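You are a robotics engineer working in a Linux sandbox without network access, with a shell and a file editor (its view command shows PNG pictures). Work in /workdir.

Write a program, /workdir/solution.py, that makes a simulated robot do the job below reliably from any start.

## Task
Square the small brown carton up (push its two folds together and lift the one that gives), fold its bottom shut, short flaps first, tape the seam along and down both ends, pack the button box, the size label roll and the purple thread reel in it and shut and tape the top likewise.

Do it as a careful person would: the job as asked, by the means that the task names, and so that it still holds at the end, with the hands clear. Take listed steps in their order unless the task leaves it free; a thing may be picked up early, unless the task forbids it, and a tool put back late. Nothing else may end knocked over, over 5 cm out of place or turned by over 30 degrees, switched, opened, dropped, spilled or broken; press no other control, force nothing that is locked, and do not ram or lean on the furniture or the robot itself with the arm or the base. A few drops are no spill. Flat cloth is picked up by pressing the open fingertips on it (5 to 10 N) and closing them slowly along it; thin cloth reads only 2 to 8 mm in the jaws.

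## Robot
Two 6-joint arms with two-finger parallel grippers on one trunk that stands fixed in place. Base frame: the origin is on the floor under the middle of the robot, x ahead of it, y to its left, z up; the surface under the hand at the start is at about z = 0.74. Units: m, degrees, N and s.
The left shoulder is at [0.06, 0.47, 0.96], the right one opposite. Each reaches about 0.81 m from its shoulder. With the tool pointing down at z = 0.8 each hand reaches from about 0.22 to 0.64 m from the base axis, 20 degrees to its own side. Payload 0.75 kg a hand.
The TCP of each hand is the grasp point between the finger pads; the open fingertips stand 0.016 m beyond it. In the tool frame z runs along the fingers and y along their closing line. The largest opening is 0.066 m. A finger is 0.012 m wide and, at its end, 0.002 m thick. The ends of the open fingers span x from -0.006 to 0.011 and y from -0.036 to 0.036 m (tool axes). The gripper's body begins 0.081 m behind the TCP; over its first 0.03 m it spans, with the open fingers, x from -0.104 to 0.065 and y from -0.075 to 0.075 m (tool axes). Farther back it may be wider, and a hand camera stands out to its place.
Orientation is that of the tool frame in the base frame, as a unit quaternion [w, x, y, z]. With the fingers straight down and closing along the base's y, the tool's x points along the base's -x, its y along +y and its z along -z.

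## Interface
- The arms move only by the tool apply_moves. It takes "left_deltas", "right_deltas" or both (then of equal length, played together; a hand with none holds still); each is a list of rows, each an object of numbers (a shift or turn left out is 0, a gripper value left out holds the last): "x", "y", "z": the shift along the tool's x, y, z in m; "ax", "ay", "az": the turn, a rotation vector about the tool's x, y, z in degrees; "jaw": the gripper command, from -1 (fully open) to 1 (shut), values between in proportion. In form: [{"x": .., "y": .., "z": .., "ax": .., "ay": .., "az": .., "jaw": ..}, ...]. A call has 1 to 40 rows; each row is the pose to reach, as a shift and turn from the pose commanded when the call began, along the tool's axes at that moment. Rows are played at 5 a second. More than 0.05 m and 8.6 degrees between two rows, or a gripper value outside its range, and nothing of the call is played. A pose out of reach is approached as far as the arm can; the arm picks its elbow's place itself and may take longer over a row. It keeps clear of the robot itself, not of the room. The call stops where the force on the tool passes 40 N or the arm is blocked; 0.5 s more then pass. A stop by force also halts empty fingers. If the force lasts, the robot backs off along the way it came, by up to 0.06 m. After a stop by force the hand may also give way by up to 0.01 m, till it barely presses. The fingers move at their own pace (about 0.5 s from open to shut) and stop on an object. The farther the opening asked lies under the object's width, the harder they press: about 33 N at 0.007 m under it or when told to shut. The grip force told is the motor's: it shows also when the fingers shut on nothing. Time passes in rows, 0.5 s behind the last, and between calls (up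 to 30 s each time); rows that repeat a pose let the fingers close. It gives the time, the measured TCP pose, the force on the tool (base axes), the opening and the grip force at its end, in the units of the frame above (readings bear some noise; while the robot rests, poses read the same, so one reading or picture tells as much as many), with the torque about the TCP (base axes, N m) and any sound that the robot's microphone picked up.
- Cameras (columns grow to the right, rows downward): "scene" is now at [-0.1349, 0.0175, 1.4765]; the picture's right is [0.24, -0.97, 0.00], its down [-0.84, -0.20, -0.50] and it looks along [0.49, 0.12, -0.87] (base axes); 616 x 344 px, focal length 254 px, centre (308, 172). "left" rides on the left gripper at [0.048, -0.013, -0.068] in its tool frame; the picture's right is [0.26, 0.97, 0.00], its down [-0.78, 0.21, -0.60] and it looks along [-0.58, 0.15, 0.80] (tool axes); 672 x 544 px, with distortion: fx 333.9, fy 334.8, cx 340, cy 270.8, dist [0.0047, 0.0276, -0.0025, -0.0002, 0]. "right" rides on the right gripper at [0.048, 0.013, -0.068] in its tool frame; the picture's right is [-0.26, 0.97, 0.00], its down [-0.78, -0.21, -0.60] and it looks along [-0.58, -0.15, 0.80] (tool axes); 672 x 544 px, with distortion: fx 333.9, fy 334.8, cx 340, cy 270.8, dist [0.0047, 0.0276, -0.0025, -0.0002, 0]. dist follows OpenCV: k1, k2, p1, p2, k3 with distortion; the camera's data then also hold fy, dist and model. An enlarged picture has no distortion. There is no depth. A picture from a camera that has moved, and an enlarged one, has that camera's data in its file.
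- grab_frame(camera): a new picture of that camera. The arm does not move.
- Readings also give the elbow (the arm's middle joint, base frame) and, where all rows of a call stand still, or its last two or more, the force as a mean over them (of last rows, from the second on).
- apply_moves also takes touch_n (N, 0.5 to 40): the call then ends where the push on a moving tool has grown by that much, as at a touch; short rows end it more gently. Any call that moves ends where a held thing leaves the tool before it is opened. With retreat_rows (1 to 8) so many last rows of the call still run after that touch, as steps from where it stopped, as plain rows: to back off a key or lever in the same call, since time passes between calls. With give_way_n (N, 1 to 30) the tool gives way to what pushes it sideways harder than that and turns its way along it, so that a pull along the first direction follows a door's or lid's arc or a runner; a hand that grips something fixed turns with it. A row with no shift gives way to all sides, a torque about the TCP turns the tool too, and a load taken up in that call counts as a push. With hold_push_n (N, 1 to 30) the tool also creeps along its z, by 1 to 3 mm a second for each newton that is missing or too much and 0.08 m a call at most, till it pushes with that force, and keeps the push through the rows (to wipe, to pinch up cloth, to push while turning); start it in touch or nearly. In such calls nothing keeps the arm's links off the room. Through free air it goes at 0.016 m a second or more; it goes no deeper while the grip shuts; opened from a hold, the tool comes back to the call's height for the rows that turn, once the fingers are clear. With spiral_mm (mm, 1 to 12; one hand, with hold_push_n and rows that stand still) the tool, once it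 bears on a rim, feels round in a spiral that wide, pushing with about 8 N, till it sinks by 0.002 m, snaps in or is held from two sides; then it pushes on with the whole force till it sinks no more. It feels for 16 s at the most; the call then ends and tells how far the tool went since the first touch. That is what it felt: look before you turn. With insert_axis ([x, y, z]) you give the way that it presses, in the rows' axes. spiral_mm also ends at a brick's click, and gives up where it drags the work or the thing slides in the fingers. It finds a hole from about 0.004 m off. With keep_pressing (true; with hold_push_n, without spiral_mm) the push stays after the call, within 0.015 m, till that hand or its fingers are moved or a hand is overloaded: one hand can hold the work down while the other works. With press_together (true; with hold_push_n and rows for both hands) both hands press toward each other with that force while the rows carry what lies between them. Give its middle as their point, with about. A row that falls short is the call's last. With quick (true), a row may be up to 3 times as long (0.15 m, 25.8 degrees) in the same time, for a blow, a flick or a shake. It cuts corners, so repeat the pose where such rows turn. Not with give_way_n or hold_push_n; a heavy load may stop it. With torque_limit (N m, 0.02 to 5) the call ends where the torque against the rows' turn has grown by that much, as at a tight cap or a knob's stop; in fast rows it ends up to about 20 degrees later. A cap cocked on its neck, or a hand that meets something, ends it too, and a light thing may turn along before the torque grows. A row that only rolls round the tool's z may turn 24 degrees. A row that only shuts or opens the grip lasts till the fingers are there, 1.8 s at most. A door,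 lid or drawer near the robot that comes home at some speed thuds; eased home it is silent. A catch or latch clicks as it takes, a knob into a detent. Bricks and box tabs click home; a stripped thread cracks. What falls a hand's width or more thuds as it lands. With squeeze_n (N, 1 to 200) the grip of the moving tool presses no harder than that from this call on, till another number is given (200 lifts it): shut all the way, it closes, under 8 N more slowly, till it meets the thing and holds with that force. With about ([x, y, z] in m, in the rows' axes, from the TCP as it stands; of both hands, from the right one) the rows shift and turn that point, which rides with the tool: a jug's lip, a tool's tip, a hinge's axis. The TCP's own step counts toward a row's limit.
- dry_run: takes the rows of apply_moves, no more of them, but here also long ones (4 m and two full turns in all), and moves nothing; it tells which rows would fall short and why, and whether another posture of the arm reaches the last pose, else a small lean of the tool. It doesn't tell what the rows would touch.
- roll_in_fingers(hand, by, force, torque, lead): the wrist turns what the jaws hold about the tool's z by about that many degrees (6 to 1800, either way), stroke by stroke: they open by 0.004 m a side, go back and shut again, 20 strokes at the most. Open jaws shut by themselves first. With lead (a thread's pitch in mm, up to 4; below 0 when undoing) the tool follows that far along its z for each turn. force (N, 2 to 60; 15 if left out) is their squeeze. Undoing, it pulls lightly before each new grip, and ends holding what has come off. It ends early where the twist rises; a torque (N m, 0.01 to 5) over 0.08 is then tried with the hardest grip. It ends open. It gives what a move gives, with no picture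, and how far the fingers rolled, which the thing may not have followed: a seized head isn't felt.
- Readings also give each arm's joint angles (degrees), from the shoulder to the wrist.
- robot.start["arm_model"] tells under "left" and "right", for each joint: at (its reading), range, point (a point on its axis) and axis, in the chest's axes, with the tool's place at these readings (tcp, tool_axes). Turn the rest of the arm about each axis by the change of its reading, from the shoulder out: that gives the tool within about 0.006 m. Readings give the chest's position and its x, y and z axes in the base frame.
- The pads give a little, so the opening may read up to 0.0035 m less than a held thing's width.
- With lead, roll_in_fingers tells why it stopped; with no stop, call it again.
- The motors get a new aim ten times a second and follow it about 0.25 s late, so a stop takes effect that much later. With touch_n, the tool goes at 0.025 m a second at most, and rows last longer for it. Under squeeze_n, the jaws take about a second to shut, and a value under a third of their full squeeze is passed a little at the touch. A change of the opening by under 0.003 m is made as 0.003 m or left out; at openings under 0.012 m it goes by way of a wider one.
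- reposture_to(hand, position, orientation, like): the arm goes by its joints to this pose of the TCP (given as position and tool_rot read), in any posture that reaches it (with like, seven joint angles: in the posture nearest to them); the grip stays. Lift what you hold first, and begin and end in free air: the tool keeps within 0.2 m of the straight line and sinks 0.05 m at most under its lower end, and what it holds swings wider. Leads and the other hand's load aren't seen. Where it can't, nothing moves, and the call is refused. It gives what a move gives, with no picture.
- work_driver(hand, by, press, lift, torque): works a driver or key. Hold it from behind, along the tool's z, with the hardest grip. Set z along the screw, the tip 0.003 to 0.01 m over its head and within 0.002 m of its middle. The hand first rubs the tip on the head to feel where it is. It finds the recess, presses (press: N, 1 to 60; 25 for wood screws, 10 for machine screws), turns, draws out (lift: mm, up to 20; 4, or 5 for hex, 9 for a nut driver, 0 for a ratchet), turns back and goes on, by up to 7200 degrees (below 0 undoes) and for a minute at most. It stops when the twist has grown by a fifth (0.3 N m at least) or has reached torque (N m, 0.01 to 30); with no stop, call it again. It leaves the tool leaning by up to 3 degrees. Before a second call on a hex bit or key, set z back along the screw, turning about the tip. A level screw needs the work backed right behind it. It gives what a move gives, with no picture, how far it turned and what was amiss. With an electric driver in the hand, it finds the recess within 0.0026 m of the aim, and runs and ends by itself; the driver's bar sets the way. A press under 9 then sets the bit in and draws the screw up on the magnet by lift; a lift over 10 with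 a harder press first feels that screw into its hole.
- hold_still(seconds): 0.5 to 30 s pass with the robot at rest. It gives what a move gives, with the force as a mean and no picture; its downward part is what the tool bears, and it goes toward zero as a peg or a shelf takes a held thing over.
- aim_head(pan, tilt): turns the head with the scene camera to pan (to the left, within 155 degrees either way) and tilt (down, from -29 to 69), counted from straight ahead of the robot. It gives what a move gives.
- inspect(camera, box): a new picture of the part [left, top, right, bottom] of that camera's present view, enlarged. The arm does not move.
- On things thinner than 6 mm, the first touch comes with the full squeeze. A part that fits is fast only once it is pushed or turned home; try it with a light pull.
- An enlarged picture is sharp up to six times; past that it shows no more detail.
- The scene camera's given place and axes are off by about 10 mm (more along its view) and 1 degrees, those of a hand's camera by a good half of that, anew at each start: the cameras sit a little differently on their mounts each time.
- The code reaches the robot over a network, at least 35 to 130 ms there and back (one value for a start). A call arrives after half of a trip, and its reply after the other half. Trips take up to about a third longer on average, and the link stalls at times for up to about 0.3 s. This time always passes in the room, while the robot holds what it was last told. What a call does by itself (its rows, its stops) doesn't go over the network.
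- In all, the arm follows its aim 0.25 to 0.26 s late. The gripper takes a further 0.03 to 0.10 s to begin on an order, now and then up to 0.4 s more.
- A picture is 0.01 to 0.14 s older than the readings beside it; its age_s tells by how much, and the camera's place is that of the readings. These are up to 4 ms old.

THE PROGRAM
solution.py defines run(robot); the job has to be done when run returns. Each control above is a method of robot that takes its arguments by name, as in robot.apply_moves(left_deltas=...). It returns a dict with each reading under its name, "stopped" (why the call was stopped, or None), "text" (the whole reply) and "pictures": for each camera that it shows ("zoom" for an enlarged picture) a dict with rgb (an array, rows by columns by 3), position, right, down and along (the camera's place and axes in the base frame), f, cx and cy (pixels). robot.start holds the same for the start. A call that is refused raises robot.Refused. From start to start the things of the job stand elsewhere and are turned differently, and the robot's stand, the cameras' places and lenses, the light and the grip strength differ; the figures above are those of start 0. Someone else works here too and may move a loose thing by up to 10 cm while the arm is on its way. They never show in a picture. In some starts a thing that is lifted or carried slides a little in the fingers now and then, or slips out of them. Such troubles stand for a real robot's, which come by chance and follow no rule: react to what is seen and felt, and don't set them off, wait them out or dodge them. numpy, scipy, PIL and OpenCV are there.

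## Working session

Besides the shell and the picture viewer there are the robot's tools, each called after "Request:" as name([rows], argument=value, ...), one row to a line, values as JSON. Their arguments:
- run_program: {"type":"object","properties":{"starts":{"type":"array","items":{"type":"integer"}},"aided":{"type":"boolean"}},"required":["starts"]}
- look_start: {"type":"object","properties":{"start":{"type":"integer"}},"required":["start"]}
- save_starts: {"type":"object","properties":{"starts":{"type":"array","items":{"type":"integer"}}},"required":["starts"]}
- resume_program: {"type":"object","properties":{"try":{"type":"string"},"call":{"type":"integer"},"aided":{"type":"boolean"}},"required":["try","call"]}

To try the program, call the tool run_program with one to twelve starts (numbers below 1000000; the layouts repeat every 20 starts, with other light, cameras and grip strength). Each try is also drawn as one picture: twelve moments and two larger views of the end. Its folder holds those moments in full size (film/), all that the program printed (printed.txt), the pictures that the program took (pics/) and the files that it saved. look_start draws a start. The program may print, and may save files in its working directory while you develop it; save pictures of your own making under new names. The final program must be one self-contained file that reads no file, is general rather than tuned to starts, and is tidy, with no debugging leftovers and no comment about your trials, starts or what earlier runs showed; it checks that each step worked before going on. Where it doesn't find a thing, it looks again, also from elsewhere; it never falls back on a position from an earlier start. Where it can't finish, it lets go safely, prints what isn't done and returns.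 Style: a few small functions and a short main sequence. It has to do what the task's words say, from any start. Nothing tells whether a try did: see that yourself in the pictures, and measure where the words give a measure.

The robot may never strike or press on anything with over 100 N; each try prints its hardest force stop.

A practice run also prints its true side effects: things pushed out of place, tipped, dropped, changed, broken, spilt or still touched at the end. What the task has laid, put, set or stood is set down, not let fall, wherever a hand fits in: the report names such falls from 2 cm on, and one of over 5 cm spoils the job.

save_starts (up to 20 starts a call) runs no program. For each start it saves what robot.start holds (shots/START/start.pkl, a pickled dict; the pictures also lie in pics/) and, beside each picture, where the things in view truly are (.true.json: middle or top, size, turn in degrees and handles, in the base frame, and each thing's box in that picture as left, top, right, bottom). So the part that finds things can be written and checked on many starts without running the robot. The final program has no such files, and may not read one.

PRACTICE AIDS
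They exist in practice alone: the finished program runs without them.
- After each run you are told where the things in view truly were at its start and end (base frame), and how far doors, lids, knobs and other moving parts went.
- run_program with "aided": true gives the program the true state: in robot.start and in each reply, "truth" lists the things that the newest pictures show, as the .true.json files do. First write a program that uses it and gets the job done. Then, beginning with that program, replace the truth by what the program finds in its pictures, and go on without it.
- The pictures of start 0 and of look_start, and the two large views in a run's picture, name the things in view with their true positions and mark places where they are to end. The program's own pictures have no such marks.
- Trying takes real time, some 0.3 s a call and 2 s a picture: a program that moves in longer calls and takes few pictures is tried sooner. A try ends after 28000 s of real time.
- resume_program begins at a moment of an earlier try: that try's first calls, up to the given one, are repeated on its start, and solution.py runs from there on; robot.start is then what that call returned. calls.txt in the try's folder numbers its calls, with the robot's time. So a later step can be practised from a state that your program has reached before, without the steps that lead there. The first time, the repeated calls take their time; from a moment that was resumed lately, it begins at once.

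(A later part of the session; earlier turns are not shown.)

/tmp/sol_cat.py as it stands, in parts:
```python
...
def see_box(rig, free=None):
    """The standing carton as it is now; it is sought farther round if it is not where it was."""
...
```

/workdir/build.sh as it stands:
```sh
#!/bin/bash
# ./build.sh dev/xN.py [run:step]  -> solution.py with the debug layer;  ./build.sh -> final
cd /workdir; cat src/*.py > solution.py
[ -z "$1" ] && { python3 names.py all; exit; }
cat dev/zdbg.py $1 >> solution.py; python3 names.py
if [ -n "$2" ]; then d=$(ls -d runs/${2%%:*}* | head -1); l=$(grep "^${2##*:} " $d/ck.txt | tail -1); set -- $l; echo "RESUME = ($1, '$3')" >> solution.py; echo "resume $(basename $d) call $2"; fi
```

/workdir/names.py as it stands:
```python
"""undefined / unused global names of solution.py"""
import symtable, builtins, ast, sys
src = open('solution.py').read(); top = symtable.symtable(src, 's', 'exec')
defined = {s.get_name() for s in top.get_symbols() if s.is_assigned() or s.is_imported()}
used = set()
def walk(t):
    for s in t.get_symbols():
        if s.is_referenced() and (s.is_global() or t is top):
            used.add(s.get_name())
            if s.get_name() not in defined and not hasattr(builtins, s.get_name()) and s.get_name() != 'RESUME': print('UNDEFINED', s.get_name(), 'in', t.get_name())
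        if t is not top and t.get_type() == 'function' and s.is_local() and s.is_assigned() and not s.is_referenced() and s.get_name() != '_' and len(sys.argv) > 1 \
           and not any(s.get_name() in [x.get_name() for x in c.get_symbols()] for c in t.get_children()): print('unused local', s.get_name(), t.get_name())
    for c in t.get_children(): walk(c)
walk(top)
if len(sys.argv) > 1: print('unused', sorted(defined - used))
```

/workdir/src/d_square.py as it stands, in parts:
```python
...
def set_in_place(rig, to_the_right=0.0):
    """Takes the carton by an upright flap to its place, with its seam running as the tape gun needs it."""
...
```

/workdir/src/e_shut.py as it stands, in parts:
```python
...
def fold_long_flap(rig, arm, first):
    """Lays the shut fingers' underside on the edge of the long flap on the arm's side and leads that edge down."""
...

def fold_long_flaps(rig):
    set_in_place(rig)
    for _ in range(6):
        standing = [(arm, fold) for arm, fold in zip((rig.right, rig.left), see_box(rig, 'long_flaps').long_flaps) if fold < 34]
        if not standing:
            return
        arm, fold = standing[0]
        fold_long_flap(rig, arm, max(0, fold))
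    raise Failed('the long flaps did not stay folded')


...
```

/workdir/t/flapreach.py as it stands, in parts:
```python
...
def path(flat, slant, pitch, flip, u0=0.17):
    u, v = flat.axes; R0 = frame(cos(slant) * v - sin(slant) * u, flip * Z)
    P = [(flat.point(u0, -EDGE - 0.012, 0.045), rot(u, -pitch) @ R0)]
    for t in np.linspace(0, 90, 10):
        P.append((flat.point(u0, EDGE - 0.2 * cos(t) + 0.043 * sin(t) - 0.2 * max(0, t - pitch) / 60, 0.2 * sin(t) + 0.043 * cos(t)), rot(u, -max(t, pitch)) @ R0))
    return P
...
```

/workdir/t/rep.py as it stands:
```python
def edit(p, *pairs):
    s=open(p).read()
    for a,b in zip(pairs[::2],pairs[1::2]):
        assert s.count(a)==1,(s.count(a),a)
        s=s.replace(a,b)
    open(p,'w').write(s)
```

```bash
cd /workdir && python3 - <<'EOF'
import sys; sys.path.insert(0,'t'); from rep import edit
edit('src/e_shut.py', '''def fold_long_flaps(rig):
    set_in_place(rig)
    for _ in range(6):
        standing = [(arm, fold) for arm, fold in zip((rig.right, rig.left), see_box(rig, 'long_flaps').long_flaps) if fold < 34]
        if not standing:
            return
        arm, fold = standing[0]
        fold_long_flap(rig, arm, max(0, fold))
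''', '''def see_long_flaps(rig):
    """How far the long flaps stay folded; one that seems quite shut, as no loose flap is, stands edge on to the camera."""
    return [fold if 0 < fold < 75 else 0 for fold in see_box(rig, 'long_flaps').long_flaps]


def fold_long_flaps(rig):
    set_in_place(rig)
    for _ in range(6):
        standing = [(arm, fold) for arm, fold in zip((rig.right, rig.left), see_long_flaps(rig)) if fold < 34]
        if not standing:
            return
        fold_long_flap(rig, *standing[0])
''')
EOF
cat src/a_arm.py src/d_square.py
```

```text
"""Squares up a flat carton, tapes its bottom, packs three things in it and tapes it shut.

All poses are those of the fingertips, in the base frame: (position, tool axes, jaw opening).
The scene camera and the arms' joint offsets are calibrated against each other at the start.
"""
from contextlib import contextmanager, suppress
from dataclasses import dataclass, replace
from itertools import cycle, product

import cv2
import numpy as np
from scipy.optimize import least_squares, minimize
from scipy.spatial.transform import Rotation

X, Y, Z = np.eye(3)
TABLE = 0.74
DECK_EDGE, DECK_TOP = 0.176, 0.845
OPEN, SHUT = 0.066, 0.0
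TCP_TO_TIP = 0.016


class Failed(Exception):
    """A step that could not be done."""


class Dropped(Failed):
    """What a hand was to carry has been missed or has slipped out of it."""


# ---------------------------------------------------------------- geometry

def sin(degrees):
    return np.sin(np.radians(degrees))


def cos(degrees):
    return np.cos(np.radians(degrees))


def norm(vector):
    return float(np.linalg.norm(vector))


def unit(vector):
    return np.asarray(vector, float) / norm(vector)


def heading(yaw):
    return np.array([cos(yaw), sin(yaw), 0.0])


def yaw_of(vector):
    return float(np.degrees(np.arctan2(vector[1], vector[0])))


def wrap(angle, period=360):
    return (angle + period / 2) % period - period / 2


def at_height(point, z):
    return np.array([point[0], point[1], z], float)


def rot(axis, degrees):
    return Rotation.from_rotvec(unit(axis) * np.radians(degrees)).as_matrix()


def turn_between(first, second):
    """The rotation vector, in degrees and in the axes of the first, that leads to the second."""
    return np.degrees(Rotation.from_matrix(first.T @ second).as_rotvec())


def frame(fingers, closing):
    """Tool axes with the fingers along a direction and the closing line as near to another as can be."""
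    z = unit(fingers)
    y = unit(closing - z * (z @ closing))
    return np.column_stack([np.cross(y, z), y, z])


def aim(yaw, pitch):
    """Tool axes with the fingers toward yaw, pitched down, the closing line level and the big camera on top."""
    return frame(cos(pitch) * heading(yaw) - sin(pitch) * Z, heading(yaw + 90))


def cuboid(xs, ys, zs):
    return np.array(list(product(xs, ys, zs)), float)


def cylinder(radius, heights, x=0.0, y=0.0):
    return np.array([[x + radius * cos(a), y + radius * sin(a), z] for z in heights for a in range(0, 360, 15)])


# points on the open fingers, their rail, the small camera and the big one
HAND_HULL = np.vstack([*(cuboid(np.linspace(-1, 1, 3) * (0.005 + 0.4 * d), (-0.036 - d / 3, 0.036 + d / 3), (-d,)) for d in (0, 0.02, 0.04)),
                       cuboid((-0.028, 0.028), np.linspace(-0.075, 0.075, 7), (-0.097, -0.116)),
                       cuboid((0.065,), (-0.028, 0, 0.028), (-0.084, -0.116)),
                       cuboid((-0.11, -0.07), (-0.035, 0, 0.035), (-0.116, -0.156))])


# ---------------------------------------------------------------- arms

class Arm:
    """One arm: its kinematics, the pose that it is meant to have and the pose that it was last sent."""
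    UPPER, FORE, HAND, KINK, REACH = 0.30594, 0.3, 0.21575, 11.25, 0.602
    LIMITS = np.array([[-175, 175], [-104, 100], [2, 178], [-175, 175], [8, 126], [-175, 175]], float)
    FRICTION = np.array([0.18, 0.62, 0.4, 0.2, 0.15, 0.22])
    DROOP = np.array([0, 0.5, 0, 0, 0, 0])
    ELBOW_FLEX = 3.5

    def __init__(self, rig, name):
        self.rig, self.name = rig, name
        self.side = 1 if name == 'left' else -1
        self.shoulder = np.array([0.06, 0.47 * self.side, 0.96])
        self.offsets = np.zeros(6)
        self.hull, self.carrying, self.jaw = HAND_HULL, False, OPEN
        self.adopt()

    def links(self, q):
        """The level direction of the arm's plane, and the forearm's axes."""
        out = heading(-self.side * q[0])
        fore, across = sin(q[1] + q[2]) * out + cos(q[1] + q[2]) * Z, np.cross(Z, out)
        return out, np.column_stack([np.cross(across, fore), across, fore])

    def forward(self, q):
        out, fore = self.links(q)
        wrist = [-self.side * q[3], q[4], -self.side * q[5]]
        axes = fore @ Rotation.from_euler('ZYZ', wrist, degrees=True).as_matrix()
        elbow = self.shoulder + self.UPPER * (sin(q[1] + self.KINK) * out + cos(q[1] + self.KINK) * Z)
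        return elbow + self.FORE * fore[:, 2] + self.HAND * axes[:, 2], axes

    def stretch(self, p, R):
        """The way from the shoulder to the wrist, its angle from upright, and how much farther the arm would reach."""
        d = p - self.HAND * R[:, 2] - self.shoulder
        slope = np.degrees(np.arccos(d[2] / norm(d)))
        return d, slope, min(self.REACH, (self.UPPER + self.FORE) * cos(max(0, slope - 81))) - norm(d)

    def inverse(self, p, R, near=None):
        """Joint angles for a pose, or for the nearest one in reach; without near, the wrist is not flipped."""
        d, slope, spare = self.stretch(p, R)
        span = norm(d) + min(0, spare)
        upper, fore = (np.degrees(np.arccos((a * a + span * span - b * b) / (2 * a * span)))
                       for a, b in ((self.UPPER, self.FORE), (self.FORE, self.UPPER)))
        arm = [-self.side * yaw_of(d), slope - upper - self.KINK, upper + fore + self.KINK]
        M = self.links(arm)[1].T @ R
        q = np.array([*arm, -self.side * yaw_of(M[:, 2]), np.degrees(np.arccos(np.clip(M[2, 2], -1, 1))),
                      -self.side * yaw_of(M[2] * [-1, 1, 0])])
        if near is None:
            return q
        flipped = q * [1, 1, 1, 1, -1, 1] + [0, 0, 0, 180, 0, 180]
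        return near + min((wrap(k - near) for k in (q, flipped)), key=norm)

    def error(self, q):
        """By how much the true joint angles exceed their readings."""
        out, fore = self.links(q)
        lever = out @ (self.FORE * fore[:, 2] + self.HAND * self.forward(q)[1][:, 2])
        return self.offsets + [0, 0, self.ELBOW_FLEX * (lever - 0.36), 0, 0, 0]

    def margin(self, poses):
        """How easily a path is followed: the least room, in degrees or mm, to a joint limit or to full stretch."""
        q = np.degrees(np.unwrap(np.radians([self.inverse(p, R) for p, R, *_ in poses]), axis=0))
        spare = min(self.stretch(p, R)[2] for p, R, *_ in poses)
        return min((q - self.LIMITS[:, 0]).min(), (self.LIMITS[:, 1] - q).min(), 1000 * spare)

    def lowest(self, p, R):
        return p[2] + (self.hull @ R[2]).min()

    def deck_room(self, p, R):
        """How far the hand keeps off the robot's deck, as the robot itself reckons it."""
        q = self.inverse(p, R)
        p, R = self.forward(q - self.error(q))
        corners = p + self.hull @ R.T
        return np.maximum(corners[:, 0] - DECK_EDGE, corners[:, 2] - DECK_TOP).min()

    def reading(self, name):
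        return self.rig.last[f'{self.name}_{name}']

    def read_joints(self):
        w, x, y, z = self.reading('tool_rot')
        R = Rotation.from_quat([x, y, z, w]).as_matrix()
        coarse = np.delete(self.reading('joint angles'), 2)
        return self.inverse(np.array(self.reading('position')) + TCP_TO_TIP * R[:, 2], R, coarse)

    def measured(self):
        """The pose that the hand truly has."""
        q = self.read_joints()
        return self.forward(q + self.error(q))

    def where(self, point=(0, 0, 0)):
        p, R = self.measured()
        return p + R @ point

    def raw(self, q):
        """The TCP pose that the motors read at these motor angles."""
        p, R = self.forward(q)
        return p - TCP_TO_TIP * R[:, 2], R

    def adopt(self):
        """Takes the measured pose as the one meant, as the robot does after a stop."""
        q = self.read_joints()
        self.q, self.sent = q + self.error(q), self.raw(q)
        self.p, self.R = self.forward(self.q)
        self.bias, self.sliding, self.in_step = np.zeros(3), np.zeros(6), False

    def command(self, p, R, jaw):
        """Makes a pose the one meant and gives what to send for it, allowing for offsets, droop and friction."""
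        q = self.inverse(p + self.bias, R, self.q)
        self.sliding = np.clip(self.sliding + (q - self.q) / 0.08, -1, 1)
        self.p, self.R, self.jaw, self.q = p, R, jaw, q
        motor = q - self.error(q) - self.DROOP + self.FRICTION * self.sliding
        motor[2] = max(motor[2], 18.0)
        return self.raw(motor)

    def row(self, start, pose, jaw):
        values = (*(start[1].T @ (pose[0] - start[0])), *turn_between(start[1], pose[1]), 1 - 2 * jaw / OPEN)
        return dict(zip(('x', 'y', 'z', 'ax', 'ay', 'az', 'jaw'), map(float, values)))

    def move(self, p=None, R=None, jaw=None, **options):
        return self.rig.move({self: [(p, R, jaw)]}, **options)

    def shift(self, by, **options):
        return self.move(self.p + by, **options)

    def follow(self, path, **options):
        return self.rig.move({self: path}, **options)

    def creep(self, points):
        """Goes through points that lie close together, correcting its aim at each."""
        for p in points:
            self.move(p, step=0.003)
            self.bias = self.bias + 0.8 * (self.p - self.where())

    def feel(self):
        """Lowers the hand bit by bit till it sinks no more, and gives that height."""
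        heights = []
        for step in [0.007] + 24 * [0.0035]:
            self.shift(-step * Z, step=0.004)
            heights.append(self.where()[2])
            span = 1 if self.reading('ft_force')[2] > 18 else 2
            if len(heights) > span and heights[-1 - span] - heights[-1] < 0.0015:
                self.move(at_height(self.p, heights[-1]))
                return heights[-1]
        raise Failed('nothing was felt under the hand')

    def lower(self, p):
        """Goes down to a point or till it meets something; the joints' friction may feel the same, but not three times."""
        for _ in range(3):
            if self.move(p, step=0.005, touch_n=15):
                return

    def grip(self, jaw):
        """Sets the opening, slowly."""
        self.hull, self.carrying = HAND_HULL, False
        for _ in range(3):
            width = min(self.reading('width'), OPEN)
            steps = max(1, int(abs(jaw - width) / 0.005))
            if self.follow([(None, None, float(w)) for w in np.linspace(width, jaw, steps + 1)[1:].clip(0, OPEN)]):
                return

    def take(self, least_width):
        """Shuts the fingers on something that is to be carried."""
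        self.grip(SHUT)
        self.carrying = True
        if self.reading('width') < least_width:
            raise Dropped('the fingers shut on nothing')


def fill_in(arm, path):
    """The way points of a path, behind the arm's present pose, with what is left out kept from before."""
    poses = [(arm.p, arm.R, arm.jaw)]
    for point in path:
        point = tuple(point) + (None,) * (3 - len(point))
        poses.append(tuple(old if new is None else new for new, old in zip(point, poses[-1])))
    return poses


def subdivide(paths, step, turn):
    """Cuts the arms' paths alike into rows that shift and turn no more than step and turn."""
    full = {arm: fill_in(arm, path) for arm, path in paths.items()}
    rows = {arm: [] for arm in paths}
    for k in range(len(next(iter(paths.values())))):
        legs = {arm: (poses[k + 1][0] - poses[k][0], turn_between(poses[k][1], poses[k + 1][1])) for arm, poses in full.items()}
        count = int(max(max(norm(d) / step, norm(r) / turn) for d, r in legs.values()) + 0.999) or 1
        for arm, (d, r) in legs.items():
            (p, R, _), jaw = full[arm][k], full[arm][k + 1][2]
            rows[arm] += [(p + d * t, R @ Rotation.from_rotvec(np.radians(r) * t).as_matrix(), jaw)
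                          for t in np.arange(1, count + 1) / count]
    return rows


class Rig:
    """The robot: both arms, the scene camera and what was heard."""
    PARK = {'left': np.array([0.27, 0.36, 1.06]), 'right': np.array([0.27, -0.54, 1.06])}

    def __init__(self, robot):
        self.robot, self.last, self.heard = robot, robot.start, ''
        self.left, self.right = Arm(self, 'left'), Arm(self, 'right')
        self.camera_error, self.colour_gain, self.scene = np.zeros(6), np.ones(3), robot.start['pictures']['scene']
        self.carton = self.gun = self.gun_home = self.grip = self.aside = self.goods = self.spot = self.back = None

    def call(self, name, **arguments):
        reply = getattr(self.robot, name)(**arguments)
        if 'left_position' in reply:
            self.last = reply
        self.heard += str(reply.get('heard') or '')
        return reply

    def wait(self, seconds):
        self.call('hold_still', seconds=seconds)

    def move(self, paths, step=0.03, turn=5.5, **options):
        """Plays {arm: [pose, ...]} for one arm or both together; tells whether it ran to its end."""
        rows = subdivide(paths, step, turn)
        for first in range(0, len(next(iter(rows.values()))), 28):
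            deltas = {}
            for arm, poses in rows.items():
                start = arm.sent
                deltas[f'{arm.name}_deltas'] = []
                for p, R, jaw in poses[first:first + 28]:
                    arm.sent = arm.command(p, R, jaw)
                    deltas[f'{arm.name}_deltas'].append(arm.row(start, arm.sent, jaw))
            reply = self.call('apply_moves', **deltas, **options)
            if reply['stopped'] or 'out of reach' in reply['text']:
                for arm in rows:
                    arm.adopt()
                if 'held thing' in str(reply['stopped']) and any(arm.carrying for arm in rows):
                    raise Dropped('something slipped out of the fingers')
                return False
        return True

    def settle(self, *arms, point=(0, 0, 0), within=0.0015):
        """Corrects the aim of hands in free air till they stand where they are meant to."""
        for _ in range(4):
            misses = {arm: arm.p + arm.R @ point - arm.where(point) for arm in arms}
            misses = {arm: miss for arm, miss in misses.items() if norm(miss) > within}
            if not misses:
                return
            for arm, miss in misses.items():
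                arm.bias = arm.bias + 0.8 * miss * min(1, 0.015 / norm(miss))
            self.move({arm: [()] for arm in misses})

    def travel(self, goals):
        """Goes by the joints to {arm: pose} through free air, no lower than the lower end."""
        ends = {arm: arm.inverse(*goal[:2]) for arm, goal in goals.items()}
        count = 1 + int(max(np.abs(q - arm.q).max() for arm, q in ends.items()) / 4)
        paths = {}
        for arm, q in ends.items():
            poses = [arm.forward(k) for k in np.linspace(arm.q, q, count + 1)]
            floor = min(arm.lowest(*poses[0]), arm.lowest(*poses[-1]))
            paths[arm] = [(p + max(0, floor - arm.lowest(p, R)) * Z, R, *goals[arm][2:]) for p, R in poses[1:]]
            arm.bias = np.zeros(3)
        if not self.move(paths):
< truncated lines 352-375 >
...ing slips away; the hands are parked after it."""
        with suppress(Dropped):
            yield
        self.withdraw()

    def turn_head(self, pan):
        """Turns the head, and with it the camera's error."""
        self.call('aim_head', pan=pan, tilt=52)
        pictures = self.scene, self.call('grab_frame', camera='scene')['pictures']['scene']
        before, after = (np.array([picture[k] for k in ('right', 'down', 'along')]) for picture in pictures)
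        self.scene, self.camera_error = pictures[1], (self.camera_error.reshape(2, 3) @ before.T @ after).ravel()

    def overview(self, pan):
        self.turn_head(pan)
        return self.look(at_height(0.56 * heading(pan) - 0.1 * X, TABLE), 0.5)

    def look(self, point, half_width):
        """An enlarged picture of the scene round a point."""
        whole = View(self.scene, self.camera_error, self.colour_gain)
        half = whole.f * half_width / norm(point - whole.origin) * np.array([1, 0.56])
        middle = np.clip(whole.project(point), half, whole.val.shape[::-1] - half)
        box = [int(k) for k in (*(middle - half), *(middle + half))]
        return View(self.call('inspect', camera='scene', box=box)['pictures']['zoom'], self.camera_error, self.colour_gain)



# ---------------------------------------------------------------- squaring up

SEAM_YAW = -33
WALL_MIDDLE = RIM_ON_FLAPS - HEIGHT / 2
PINCH_DEPTH = 0.036


def pin(flat, height):
    """The left hand's pose just short of the ledge by which the lower board sticks out."""
    v = flat.axes[1]
    return flat.point(0.108, -EDGE - 0.008, height), rot(v, -28) @ frame(sin(27) * v - cos(27) * Z, v)


def flat_place(rig, flat, spare=0.0):
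    """The nearest place where the flat carton lies clear of the deck and the gun and in both hands' reach."""
    y = np.clip(flat.fold[1], max(-0.075, rig.gun.middle[1] + 0.473), 0.16)
    least_x = 0.41 - rig.left.deck_room(*pin(Flat(np.array([0.41, y, TABLE]), -90), 0.01))
    least_x += np.clip(rig.back - EDGE - least_x, 0.009, 0.018) + spare
    return Flat(np.array([np.clip(flat.point(0.16)[0], least_x, 0.48), y, TABLE]), -90)


def drag(rig, ways, press):
    """Leads something under pressed fingertips along the easiest way, (arm, [first pose, last pose]); tells whether the hand got through."""
    def pressed(p):
        # the arm is stiffer near its shoulder
        return at_height(p, top - press * min(1, norm((p - arm.shoulder)[:2]) / 0.43) ** 2)

    arm, ((start, R), (end, turned)) = max(ways, key=lambda way: min(8, way[0].margin(way[1])))
    rig.travel({arm: (start + 0.055 * Z, R, OPEN)})
    arm.move(start)
    rig.settle(arm)
    top = arm.feel()
    # it turns only as it slides
    detour = (start + end) / 2 - max(0, 0.04 - norm(end - start) / 2) * Y
    through = arm.follow([(pressed(start),), (pressed(detour), turned), (pressed(end),)], step=0.005, turn=1.5)
    for _ in range(2 * through):
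        arm.shift((end - arm.where()) * [1, 1, 0], step=0.003)
    arm.move(at_height(arm.where(), start[2] + 0.015), step=0.005)
    rig.park(arm)
    return through


def drag_into_reach(rig, spare):
    """Drags the flat carton to where both hands can get at it."""
    press = 0.012
    for attempt in range(6):
        flat = see_flat(rig)
        goal = flat_place(rig, flat, spare)
        near = norm(goal.point(0.16) - flat.point(0.16)) < 0.012 + 0.003 * attempt and abs(goal.yaw - flat.yaw) < 5 + 2 * attempt
        room, meant = (rig.left.deck_room(*pin(place, 0.01)) for place in (flat, goal))
        if near and room > min(meant, 0.018 + spare) - 0.006 - 0.002 * attempt:
            return
        ways = [(arm, [(f.point(along, 0, 0.025), aim(f.yaw + 90, 90)) for f in (flat, goal)])
                for along in (0.155, 0.2, 0.11) for arm in (rig.right, rig.left)]
        press *= 1.15 if drag(rig, ways, press) else 0.7
    raise Failed('the carton could not be brought into reach')


def lifter(flat, lower_tip, pitch, jaw=OPEN):
    """The right hand with its lower fingertip at a point, set to lift the carton's right fold."""
    (u, v), slant = flat.axes, np.interp(flat.fold[1], [-0.02, 0.11], [30, 10])
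    R = rot(v, -pitch) @ frame(sin(slant) * v - cos(slant) * u, Z)
    return lower_tip + jaw / 2 * R[:, 1], R, jaw


def lifter_arc(flat, angles):
    """The right hand's way round the crease between the two lower walls."""
    radii, pitches = np.interp(angles, [0, 60], [0.115, 0.106]), np.interp(angles, [15, 40], [38, 30])
    return [lifter(flat, flat.point(LENGTH + r * cos(a), -0.07, r * sin(a)), pitch) for a, r, pitch in zip(angles, radii, pitches)]


def pin_ledge(arm, v, height):
    """Sets the fingertips on the ledge, from a height over the table, and presses; tells whether they got there."""
    start, R = arm.p, arm.R
    ledge = at_height(start, arm.feel() + height)
    arm.move(ledge + 0.016 * Z - 0.003 * v, R, step=0.005)
    arm.creep([ledge + ahead * v + up * Z for ahead, up in ((-0.002, 0.009), (0, 0.004), (0.003, 0.001), (0.006, 0), (0.01, 0), (0.014, -0.001))])
    if arm.where()[2] > ledge[2] + 0.005:
        return False
    arm.follow([(arm.p + 0.004 * v - 0.008 * Z,), (arm.p + 0.008 * v - 0.024 * Z,)], step=0.002)
    return True


def lift_fold(rig, flat, pin_height):
    """The left hand pins the lower board by the ledge that sticks out; the right pushes its fold in and up."""
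    left, right, (u, v) = rig.left, rig.right, flat.axes
    (ledge, R), beside = pin(flat, 0.02), lifter(flat, flat.point(LENGTH + WIDTH + 0.008, -0.07, 0.02), 38)
    ready = {left: (ledge, R, SHUT), right: beside}
    rig.travel({arm: (p + 0.1 * Z + 0.02 * v, R, jaw) for arm, (p, R, jaw) in ready.items()})
    rig.move({arm: [pose] for arm, pose in ready.items()}, step=0.02)
    rig.settle(left, right)
    floor = replace(flat, fold=flat.fold + (right.feel() - beside[0][2] + 0.02) * Z)
    opened = False
    if pin_ledge(left, v, pin_height):
        right.follow(lifter_arc(floor, [0]), step=0.004)
        rig.move({right: lifter_arc(floor, np.linspace(2, 48, 24)), left: [(left.p + k * v,) for k in np.linspace(0, 0.012, 24)]})
        opened = see_lifted(rig, flat).opening > 35
        right.follow(lifter_arc(floor, np.linspace(48, 12, 14)))
    right.shift(0.05 * u + 0.015 * Z, step=0.01)
    left.follow([(left.p + 0.024 * Z - 0.016 * v,), (left.p + 0.04 * Z - 0.03 * v,), (left.p + 0.13 * Z - 0.03 * v,)], step=0.006)
    rig.park(left, right)
    return opened


def stands(rig, expected):
    """Whether the carton is seen to stand where it was put."""
    flat, rig.carton = rig.carton, expected
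    with suppress(Failed):
        box = see_box(rig, 'angle')
        if norm(box.middle - expected.middle) < 0.05 and box.angle < 45:
            return True
    rig.carton = flat
    return False


def tipping_path(flat):
    """The right hand's way under the upper long flap and up with it, while the jaws close."""
    (u, v), slant = flat.axes, np.interp(flat.fold[1], [0.05, 0.16], [5, 20])
    level, height = frame(cos(slant) * v - sin(slant) * u, -Z), WIDTH * sin(flat.opening) + 1.5 * BOARD
    steep, R = (rot(u, -pitch) @ level for pitch in (52, 38))
    lower_tip = flat.point(0.165, -EDGE - 0.008, height - 0.022)
    path = [(lower_tip - OPEN / 2 * steep[:, 1] + up * Z, steep, OPEN) for up in (0.09, 0.03, 0)]
    for tilt, jaw in zip(np.linspace(0, 38, 12), np.linspace(OPEN, SHUT, 12)):
        path.append((flat.point(0.165, EDGE) + rot(u, -tilt) @ (height * Z - (2 * EDGE - PINCH_DEPTH) * v), R, jaw))
    return path


def stand_up(rig, flat):
    """Takes the opened carton by its upper long flap and stands it on its top flaps."""
    arm, path = rig.right, tipping_path(flat)
    fold = np.array([min(0.45, rig.back - 0.145), min(flat.fold[1] - 0.02, max(rig.gun.middle[1] + 0.37, -0.04)), TABLE])
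    box = Box(fold - 0.157 * Y, -97, flat.opening)
    p = box.wall(0, 1)[0] - 0.052 * box.axes[0] + (FLAP - PINCH_DEPTH) * Z
    R = rot(Z, box.yaw - flat.yaw) @ rot(flat.axes[0], -52) @ path[-1][1]
    rig.travel({arm: path[0]})
    arm.move(*path[1], step=0.015)
    rig.settle(arm, within=0.003)
    arm.follow(path[2:], step=0.007)
    arm.grip(SHUT)
    arm.follow([(arm.p + 0.045 * Z,), (p + 0.025 * Z, R)], step=0.012, turn=4)
    rig.settle(arm, within=0.003)
    arm.move(p - 0.002 * Z, step=0.003)
    arm.grip(0.04)
    arm.shift(-0.06 * R[:, 2], step=0.01)
    rig.park(arm)
    return stands(rig, box)


def open_and_stand(rig):
    for attempt, pin_height in enumerate((0.0065, 0.0055, 0.0075, 0.0045, 0.0065, 0.0055)):
        drag_into_reach(rig, min(0.004 * attempt, 0.012))
        if lift_fold(rig, rig.carton, pin_height) and stand_up(rig, see_lifted(rig, rig.carton)):
            return
    raise Failed('the carton would not open')


def overbend(rig, box, angle):
    """Pushes the two folds together, with the flanks of the shut fingers, till the walls stand at an angle."""
    arms, folds = (rig.left, rig.right), [at_height(box.corner(k, k), WALL_MIDDLE) for k in (-1, 1)]
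    line = unit(folds[1] - folds[0])
    flanks = {arm: np.array([0, -0.012 * arm.side, -0.025]) for arm in arms}

    def push(by, share=0.5, **options):
        rig.move({rig.left: [(rig.left.p + share * by * line,)], rig.right: [(rig.right.p - (1 - share) * by * line,)]}, **options)

    def excess():
        diagonal = norm(LENGTH * X + WIDTH * heading(angle)) + BOARD
        return norm(rig.left.where(flanks[rig.left]) - rig.right.where(flanks[rig.right])) - diagonal

    turns = {rig.left: aim(yaw_of(line) + 52, 25), rig.right: aim(yaw_of(line) + 138, 30)}
    rig.travel({arm: (fold - turns[arm] @ flanks[arm] - 0.025 * arm.side * line + 0.13 * Z, turns[arm], SHUT)
                for arm, fold in zip(arms, folds)})
    rig.move({arm: [(arm.p - 0.13 * Z,)] for arm in arms}, step=0.02)
    rig.settle(*arms)
    push(0.05, step=0.004)
    push(excess(), share=0.15, step=0.004)
    for _ in range(3):
        push(np.clip(excess(), 0, 0.02), step=0.002)
    rig.wait(30)
    rig.carton = Box(at_height(sum(arm.where(flanks[arm]) for arm in arms) / 2, TABLE), yaw_of(line) - 37)
    push(-0.14, step=0.004)
    rig.park(*arms, clear=1.0)


def square_up(rig):
    angle = 128
    for _ in range(4):
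        box = see_box(rig, 'angle')
        if box.angle > 86:
            return
        overbend(rig, box, angle)
        angle += 3
    raise Failed('the carton would not stay square')


def carrying_paths(box, middle, turn):
    """The ways in which a hand that pinches one of the upright flaps can shift and turn the carton."""
    stages = [replace(box, middle=box.middle + k * (middle - box.middle), yaw=box.yaw + k * turn) for k in np.linspace(0, 1, 9)]
    upright = [(0, 1), (0, -1)] + [(1, 0), (-1, 0)] * (not any(box.short_flaps))
    for side, flip, lean in product(upright, (1, -1), (0, -25, 25)):
        walls = [stage.wall(*side) for stage in stages]
        yield [(hinge + 0.03 * Z, rot(inward, lean) @ frame(-Z, flip * inward)) for hinge, inward in walls]


def work_spot(rig):
    """Where the carton is folded and taped: in the left hand's reach, off the leaflet, and beside the goods if may be."""
    x = np.clip(rig.back - 0.19, 0.34, 0.41)
    beside_goods = min([thing.middle[1] - 0.17 for thing in rig.goods], default=0)
    return np.array([x, np.clip(beside_goods, 0.7 * x - 0.408, -0.11), TABLE])


def set_in_place(rig, to_the_right=0.0):
    """Takes the carton by an upright flap to its place, with its seam running as the tape gun needs it."""
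    arm, spot, lead = rig.right, rig.spot - to_the_right * Y, 0
    for attempt in range(5):
        box = see_box(rig, 'angle')
        turn = wrap(SEAM_YAW - box.yaw, 180)
        if norm(spot - box.middle) < 0.013 + 0.003 * attempt and abs(turn) < 4 + attempt and abs(box.angle - WALL_ANGLE[box.rim]) < 10:
            rig.carton = replace(box, yaw=SEAM_YAW - turn, angle=WALL_ANGLE[box.rim])
            return
        lead += turn * (attempt > 0 and abs(turn) < 10)
        turn += lead
        turns = [turn] + [turn - 180 * np.sign(turn)] * int(abs(turn) > 70)
        turn, path = max(((t, path) for t in turns for path in carrying_paths(box, spot, t)),
                         key=lambda way: min(arm.margin(way[1]), 25) + 40 * -way[1][0][1][2, 2])
        (p, R), end = path[0], path[-1][0]
        rig.travel({arm: (p + 0.08 * Z, R, 0.05)})
        arm.move(p, step=0.012)
        rig.settle(arm)
        arm.grip(SHUT)
        arm.follow([(p + 0.014 * Z, R) for p, R in path] + [(end,)], step=0.015, turn=4)
        arm.grip(0.045)
        arm.shift(0.07 * Z, step=0.015)
        rig.carton = replace(box, middle=spot, yaw=box.yaw + turn, angle=WALL_ANGLE[box.rim])
        rig.park(arm)
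    raise Failed('the carton could not be turned')


def carry(rig, box, way, flip=0):
    """Clasps two opposite corners with the open jaws, rolled by flip, and leads the carton through (middle, turn, roll)."""
    arms, (u, v) = (rig.left, rig.right), box.axes
    axis, half_diagonal = unit(u - v), (box.corner(1, -1) - box.corner(-1, 1)) / 2

    def poses(gap, middle, turn=0.0, roll=0.0):
        M, pitch = rot(Z, turn) @ rot(axis, roll), 37 * cos(roll)
        return {arm: (middle + arm.side * M @ ((0.033 - 0.006 * abs(sin(pitch))) * axis - half_diagonal - gap * unit(half_diagonal)),
                      M @ aim(yaw_of(arm.side * axis), pitch) @ rot(Z, flip), OPEN) for arm in arms}

    def go(gap, stages, step):
        rig.move({arm: [poses(gap, *stage)[arm] for stage in stages] for arm in arms}, step=step)

    rig.travel(poses(0.04, way[0][0] + 0.14 * Z))
    go(0.04, way[:1], 0.015)
    rig.settle(*arms)
    go(-0.011, way[:1], 0.004)
    go(-0.014, way[1:], 0.007)
    go(0.035, way[-1:], 0.005)
    rig.park(*arms)


def bring_back(rig):
    """Carries the folded carton back to its place if it has strayed."""
    for attempt in range(3):
        box = see_box(rig, 'long_flaps')
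        turn = wrap(SEAM_YAW - box.yaw, 180)
        box = rig.carton = replace(box, yaw=SEAM_YAW - turn)
        if norm(box.middle - rig.spot) < 0.025 + 0.005 * attempt and abs(turn) < 8 + 2 * attempt:
            return
        start, end = (at_height(p, box.rim - HEIGHT / 2) for p in (box.middle, rig.spot))
        carry(rig, box, [(start,), (start + 0.015 * Z,), (end + 0.015 * Z, turn), (end - 0.003 * Z, turn)])
        rig.carton = replace(box, middle=rig.spot, yaw=SEAM_YAW)
    raise Failed('the carton could not be put straight')


def turn_over(rig):
    box, aloft = see_box(rig), np.array([0.42, -0.12, 0.95])
    start, end = at_height(box.middle, WALL_MIDDLE - 0.018), at_height(box.middle, RIM_ON_BOTTOM - HEIGHT / 2 + 0.018)
    turn = -41 - box.yaw
    carry(rig, box, [(start,), (start + 0.09 * Z,), *((aloft, turn, roll) for roll in np.linspace(0, 180, 38)),
                     (end + 0.09 * Z, turn, 180), (end - 0.004 * Z, turn, 180)], flip=180)
    rig.carton = Box(box.middle, box.yaw + turn - 90, WALL_ANGLE[RIM_ON_BOTTOM], RIM_ON_BOTTOM)
```

```bash
cd /workdir && cat src/f_goods.py src/z_main.py; cat dev/x2.py; ./build.sh dev/x2.py 112_start185:13; grep -n "^49[7-9] \|^50[0-1] " runs/112_start185/calls.txt | cut -c1-150
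```

```text
# ---------------------------------------------------------------- handling the goods

CARRY_HEIGHT = 0.975


def grasp(thing, yaw, pitch):
    """The hand's pose on a thing's top; a long thing is taken nearer to its far end."""
    length, width, height = thing.size
    return thing.point(up=height - 0.016) + 0.4 * (length - width) * heading(yaw), aim(yaw, pitch)


def grasp_yaws(thing):
    return thing.yaw + np.arange(0, 360, 20 if thing.round else 180)


def ease(rig, arm, thing, yaw, pitch):
    """The least room, in mm or degrees, that a grasp leaves to the arm's limits and to the things around."""
    p, R = grasp(thing, yaw, pitch)
    hand, others = p + HAND_HULL @ R.T, [other for other in rig.goods if other.name != thing.name]
    if isinstance(rig.carton, Box):
        others.append(Thing('', [((LENGTH + 0.01, WIDTH + 0.01, HEIGHT + FLAP), [])], None, rig.carton.middle, rig.carton.yaw))
    leaflet = (rig.back + 0.55 * (hand[:, 2] - TABLE) - hand[:, 0])[hand[:, 2] > 0.83].min()
    return min(arm.margin([(p, R)]) + 3, 1000 * min(leaflet, arm.deck_room(p, R), *(other.gap(hand) for other in others)))


def packing_grasp(rig, thing, yaws):
    """The right hand's best grasp that is steep enough to stand the thing in the carton: (ease, yaw, pitch)."""
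    return max((min(12, ease(rig, rig.right, thing, yaw, pitch)) - abs(pitch - 80) / 4, yaw, pitch)
               for yaw in yaws for pitch in (88, 80, 72, 64))


def straddle(arm, p):
    """Lowers the open hand round a thing, a little to one side where a finger lands on it; tells whether it got down."""
    for aside in (0, 0.007, -0.007):
        arm.follow([(p + aside * arm.R[:, 1] + up * Z,) for up in (0.03, 0)], step=0.008)
        if arm.where()[2] < p[2] + (0.008 if arm.reading('ft_force')[2] > 8 else 0.018):
            return True
        arm.shift(0.03 * Z, step=0.008)
    return False


def pick_up(rig, arm, thing, yaw, pitch):
    p, R = grasp(thing, yaw, pitch)
    rig.travel({arm: (at_height(p, CARRY_HEIGHT), R, OPEN)})
    arm.move(p + 0.06 * Z, R)
    rig.settle(arm)
    if has_moved(rig, thing) or not straddle(arm, p):
        raise Dropped(f'{thing.name} is not where it was')
    arm.take(thing.size[1] - 0.008)
    arm.move(p + 0.05 * Z, step=0.015)


def set_down(rig, arm, thing, above, pose):
    """Lowers the held thing from a point above its place, a little to one side where it catches on something, and lets go."""
    p, R = pose
    arm.move(above, R)
    rig.settle(arm)
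    for aside in [0 * X] + [0.01 * heading(yaw_of(R[:, 1]) + turn) for turn in (0, 180, 90, 270)]:
        arm.move(at_height(p + aside, min(arm.p[2] + 0.02, p[2] + 0.06)), R, step=0.008)
        arm.lower(p + aside)
        if arm.where()[2] < p[2] + 0.014:
            break
    arm.grip(thing.size[1] + 0.01)
    arm.follow([(p + 0.06 * Z, R), (above,)], step=0.01)


def free_places(rig, thing, keep_clear):
    """The thing at each place of bare table that is clear of the other goods and of some points."""
    view = rig.look(np.array([0.42, 0.06, TABLE]), 0.38)
    bare = view.table | (view.outline(placed([1.1 * solid for solid, _, _ in thing.parts], *thing.middle[:2], thing.yaw)) > 0)
    foot = np.vstack([cylinder(0.6 * thing.size[0], (0,)), cylinder(0.02, (0,), -0.035)])
    places = [replace(thing, middle=middle, yaw=60) for middle in cuboid(np.arange(0.29, 0.6, 0.015), np.arange(-0.05, 0.22, 0.015), (TABLE,))]
    return [place for place in places if place.gap(keep_clear) > 0.012 and bare[view.outline([place.middle + foot]) > 0].mean() > 0.97
            and all(other.gap(place.middle) > 0.6 * thing.size[0] + 0.008 for other in rig.goods if other is not thing)]


def ways_aside(rig, thing, keep_clear):
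    """The ways to move a thing to a free place, each with its merit: it is easy, and the right hand can take it from there."""
    places = [(packing_grasp(rig, place, [place.yaw])[0], place) for place in free_places(rig, thing, keep_clear)]
    for arm, pitch in product((rig.left, rig.right), (80, 70, 60, 50)):
        first, yaw = max((ease(rig, arm, thing, yaw, pitch), yaw) for yaw in grasp_yaws(thing))
        for later, place in sorted(places, key=lambda pair: -pair[0])[:8]:
            second, last_yaw = max((ease(rig, arm, place, yaw, pitch), yaw) for yaw in grasp_yaws(place))
            yield min(first, second, later + 3, 10) + later / 4 + pitch / 10, arm, thing, yaw, pitch, place, last_yaw


def set_aside(rig, things, keep_clear):
    """Moves the handiest of some things to a free place, if there is one."""
    ways = [way for thing in things for way in ways_aside(rig, thing, keep_clear)]
    if ways:
        _, arm, thing, yaw, pitch, place, last_yaw = max(ways, key=lambda way: way[0])
        p, R = grasp(place, last_yaw, pitch)
        height = CARRY_HEIGHT if arm is rig.right and isinstance(rig.carton, Box) else p[2] + 0.085
        with rig.attempt():
            pick_up(rig, arm, thing, yaw, pitch)
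            arm.move(at_height(arm.p, height), step=0.02)
            rig.travel({arm: (at_height(p, height), R)})
            set_down(rig, arm, thing, p + 0.08 * Z, (p - 0.002 * Z, R))
            thing.middle, thing.yaw = place.middle, place.yaw
        locate(rig, thing)


def make_room(rig):
    """Moves the goods off the places that the carton and the left hand are going to need."""
    flat, spot = flat_place(rig, see_flat(rig)), work_spot(rig)
    p, R = pin(flat, 0.007)
    needed = np.vstack([p + HAND_HULL @ R.T, *(cylinder(radius, (TABLE,), *spot[:2]) for radius in (0.05, 0.09, 0.122)),
                        *(flat.point(along, across) for along, across in product((0.025, 0.055), np.linspace(-EDGE, EDGE, 13)))])
    for _ in range(5):
        set_aside(rig, [thing for thing in rig.goods if thing.gap(needed) < 0.004], needed)
    rig.spot = work_spot(rig)


def packing_poses(box, thing, yaw, pitch):
    """The hand's poses that stand the held thing in its slot, leaning so that the hand fits between the flaps."""
    (along, across), (p, R) = thing.slot, grasp(thing, yaw, pitch)
    length, width, height = thing.size
    body = cylinder(width / 2, (0, height)) if thing.round else cuboid((-length / 2, length / 2), (-width / 2, width / 2), (0, height))
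    body = (placed([body], *thing.middle[:2], thing.yaw)[0] - p) @ R
    for slack in (0, 8, -8):
        R = rot(box.axes[1], -np.degrees(6.2 * along)) @ aim(box.yaw + np.copysign(90, across) + slack, 79)
        yield at_height(box.point(along, across) - R @ body.mean(0), TABLE + 2 * BOARD + 0.001 - (body @ R[2]).min()), R


def put_in(rig, thing, yaw, pitch):
    """Stands the held thing on the carton's floor; once it is over the opening, it can only end up inside."""
    def best_pose(box):
        return max(packing_poses(box, thing, yaw, pitch), key=lambda pose: min(5, arm.margin([pose])))

    arm = rig.right
    arm.move(at_height(arm.p, CARRY_HEIGHT), step=0.02)
    rig.travel({arm: (at_height(rig.carton.middle, CARRY_HEIGHT), best_pose(rig.carton)[1])})
    rig.goods.remove(thing)
    box = see_box(rig)
    p, R = best_pose(box)
    above = p + (HEIGHT + FLAP + 0.015) * Z - np.copysign(0.014, thing.slot[1]) * box.axes[1]
    set_down(rig, arm, thing, above, (p, R))


def pack(rig):
    """Puts the goods in with the right hand, the handiest first; what it cannot get at is first brought nearer."""
    crowding = 0.175 - min(thing.middle[1] - rig.spot[1] for thing in rig.goods)
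    set_in_place(rig, to_the_right=min(crowding, 0.1) if crowding > 0.02 else 0)
    least_ease = 2
    for _ in range(12):
        see_box(rig)
        for thing in rig.goods:
            locate(rig, thing)
        (room, yaw, pitch), thing = max(((packing_grasp(rig, t, grasp_yaws(t)), t) for t in rig.goods), key=lambda pair: pair[0])
        if room < least_ease:
            set_aside(rig, rig.goods, cylinder(0.1, (TABLE,), *rig.carton.middle[:2]))
            least_ease -= 3
            continue
        with rig.attempt():
            pick_up(rig, rig.right, thing, yaw, pitch)
            put_in(rig, thing, yaw, pitch)
            least_ease = 2
        if not rig.goods:
            return
    raise Failed(' and '.join(thing.name for thing in rig.goods) + ' could not be put in')


# ---------------------------------------------------------------- the job

def shutting(end):
    return [(f'fold the short {end} flaps', fold_short_flaps), (f'fold the long {end} flaps', fold_long_flaps),
            (f'tape the {end}', tape), ('leave the tape gun in its place', tidy_gun)]


STEPS = [('find the carton', survey), ('calibrate the camera', calibrate), ('find the gun and the goods', find_everything),
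         ('make room', make_room), ('open the carton', open_and_stand), ('square it up', square_up), *shutting('bottom'),
         ('turn the carton over', turn_over), ('pack the goods', pack), *shutting('top')]


def let_go(rig):
    """Lowers whatever is still carried till it stands, opens the hands and takes them away."""
    for arm in (rig.right, rig.left):
        with suppress(Failed, rig.robot.Refused):
            if arm.carrying:
                arm.lower(at_height(arm.p, TABLE + 0.01))
            arm.grip(OPEN)
            rig.park(arm)


def run(robot):
    rig = Rig(robot)
    for done, (_, step) in enumerate(STEPS):
        try:
            step(rig)
        except (Failed, robot.Refused) as trouble:
            print(f'Stopped, as {trouble}. Not done:', '; '.join(name for name, _ in STEPS[done:]))
            let_go(rig)
            return
    print('The carton is packed and taped.')
def look(rig):
    snap(half=0.22)
    box, arm = rig.carton, rig.right
    rig.travel({arm: (at_height(box.middle + 0.235 * heading(-66), 0.86), aim(100, 80), OPEN)})
    pic = rig.call('grab_frame', camera='right')['pictures']['right']
    cv2.imwrite('far.png', np.asarray(pic['rgb'])[:, :, ::-1])
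    rig.park(arm)
TEST = [s for _, s in STEPS] + [look]
def run(robot): run_steps(robot, TEST)
resume 112_start185 call 499
497:497 1213.0 s apply_moves
498:498 1218.2 s apply_moves
499:499 1218.9 s reposture_to
500:500 1219.0 s inspect
501:501 1225.7 s apply_moves
```

Request:
resume_program(try="112_start185", call=499, aided=true)

```text
start 185: the program ran to its end; ended at 1757 s after 210 calls; force stops 0; side effects: none; picture: runs/113_start185/film.png
truly, at the start (base frame, m): small brown carton middle [0.392, -0.161, 0.742], turned -92.0 degrees; button box middle [0.299, -0.001, 0.756], turned -90.0 degrees; small brown carton inside top [0.35, -0.16, 0.808], turned -92.0 degrees; size label roll middle [0.407, 0.067, 0.755], turned 43.0 degrees; purple thread reel middle [0.492, 0.034, 0.769], turned 34.0 degrees; green thumb knob middle [0.349, 0.21, 0.757], turned -90.0 degrees; small brown carton back top flap middle [0.47, -0.293, 0.75], turned to 0.0 degrees (shut 90.0, open 0.0); small brown carton back wall middle [0.388, -0.291, 0.75], turned to 178.0 degrees (shut 90.0, open 0.0); small brown carton left bottom flap middle [0.316, -0.129, 0.748], turned to 0.0 degrees (shut 90.0, open 0.0); blue thumb knob middle [0.401, 0.21, 0.757], turned -90.0 degrees; small brown carton left wall middle [0.393, -0.131, 0.748], turned to 2.0 degrees (shut 90.0, open 0.0); red tape gun middle [0.431, -0.475, 0.769], turned 5.0 degrees; yellow thumb knob middle [0.453, 0.21, 0.757], turned -90.0 degrees; small brown carton back bottom flap middle [0.307, -0.288, 0.75], turned to 0.0 degrees (shut 90.0, open 0.0); small brown carton left top flap middle [0.47, -0.133, 0.748], turned to 0.0 degrees (shut 90.0, open 0.0); small brown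 carton front bottom flap middle [0.311, -0.159, 0.742], turned to 0.0 degrees (shut 90.0, open 0.0)
truly, at the end (base frame, m): small brown carton middle [0.357, -0.26, 0.79], turned 148.0 degrees; button box middle [0.363, -0.164, 0.763], turned -121.0 degrees; small brown carton inside top [0.393, -0.204, 0.748], turned 148.0 degrees; size label roll middle [0.44, -0.191, 0.762], turned 17.0 degrees; purple thread reel middle [0.375, -0.234, 0.772], turned -168.0 degrees; tension spring middle [0.349, 0.26, 0.757], turned -90.0 degrees; eyelet bar middle [0.362, 0.44, 0.75], turned -88.0 degrees; tension spring middle [0.401, 0.26, 0.757], turned -90.0 degrees; green thumb knob middle [0.349, 0.21, 0.757], turned -90.0 degrees; red tape gun middle [0.432, -0.478, 0.769], turned 7.0 degrees; blue thumb knob middle [0.401, 0.21, 0.757], turned -90.0 degrees; tension spring middle [0.453, 0.26, 0.757], turned -90.0 degrees; spring peg board middle [0.427, 0.235, 0.747], turned -90.0 degrees; yellow t-shirt middle [0.436, -0.707, 0.763], its own corners (two of the hem, then the upper outer ends) [[0.347, -0.727, 0.742], [0.417, -0.786, 0.755], [0.491, -0.795, 0.751], [0.401, -0.606, 0.741]], the middle of its top edge [0.543, -0.74, 0.754], 24% lying open; yellow thumb knob middle [0.453, 0.21, 0.757], turned -90.0 degrees; small brown carton front top flap middle [0.375, -0.232, 0.838], turned to 90.2 degrees (shut 90.0, open 0.0)
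truly, parts that move: small brown carton back top flap turns from 90 (shut) to 0 (open) degrees: 0 at the start, -3 to 90.4 on the way, 90.4 at the end; small brown carton back wall turns from 90 (shut) to 0 (open) degrees: 178 at the start, 46.6 to 178 on the way, 92.9 at the end; small brown carton left bottom flap turns from 90 (shut) to 0 (open) degrees: 0 at the start, 0 to 147.7 on the way, 89.7 at the end; small brown carton left wall turns from 90 (shut) to 0 (open) degrees: 2 at the start, 2 to 133.4 on the way, 87.1 at the end; small brown carton back bottom flap turns from 90 (shut) to 0 (open) degrees: 0 at the start, -1.5 to 90.4 on the way, 90 at the end; small brown carton left top flap turns from 90 (shut) to 0 (open) degrees: 0 at the start, -1.4 to 143.6 on the way, 90.1 at the end; small brown carton front bottom flap turns from 90 (shut) to 0 (open) degrees: 0 at the start, -0.9 to 90.6 on the way, 90 at the end; small brown carton front top flap turns from 90 (shut) to 0 (open) degrees: 0 at the start, -1.1 to 90.4 on the way, 90.2 at the end
```

```bash
cd /workdir && ./build.sh dev/x2.py && python3 -c "import ast;ast.parse(open('solution.py').read())"
```

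```text
(no output)
```

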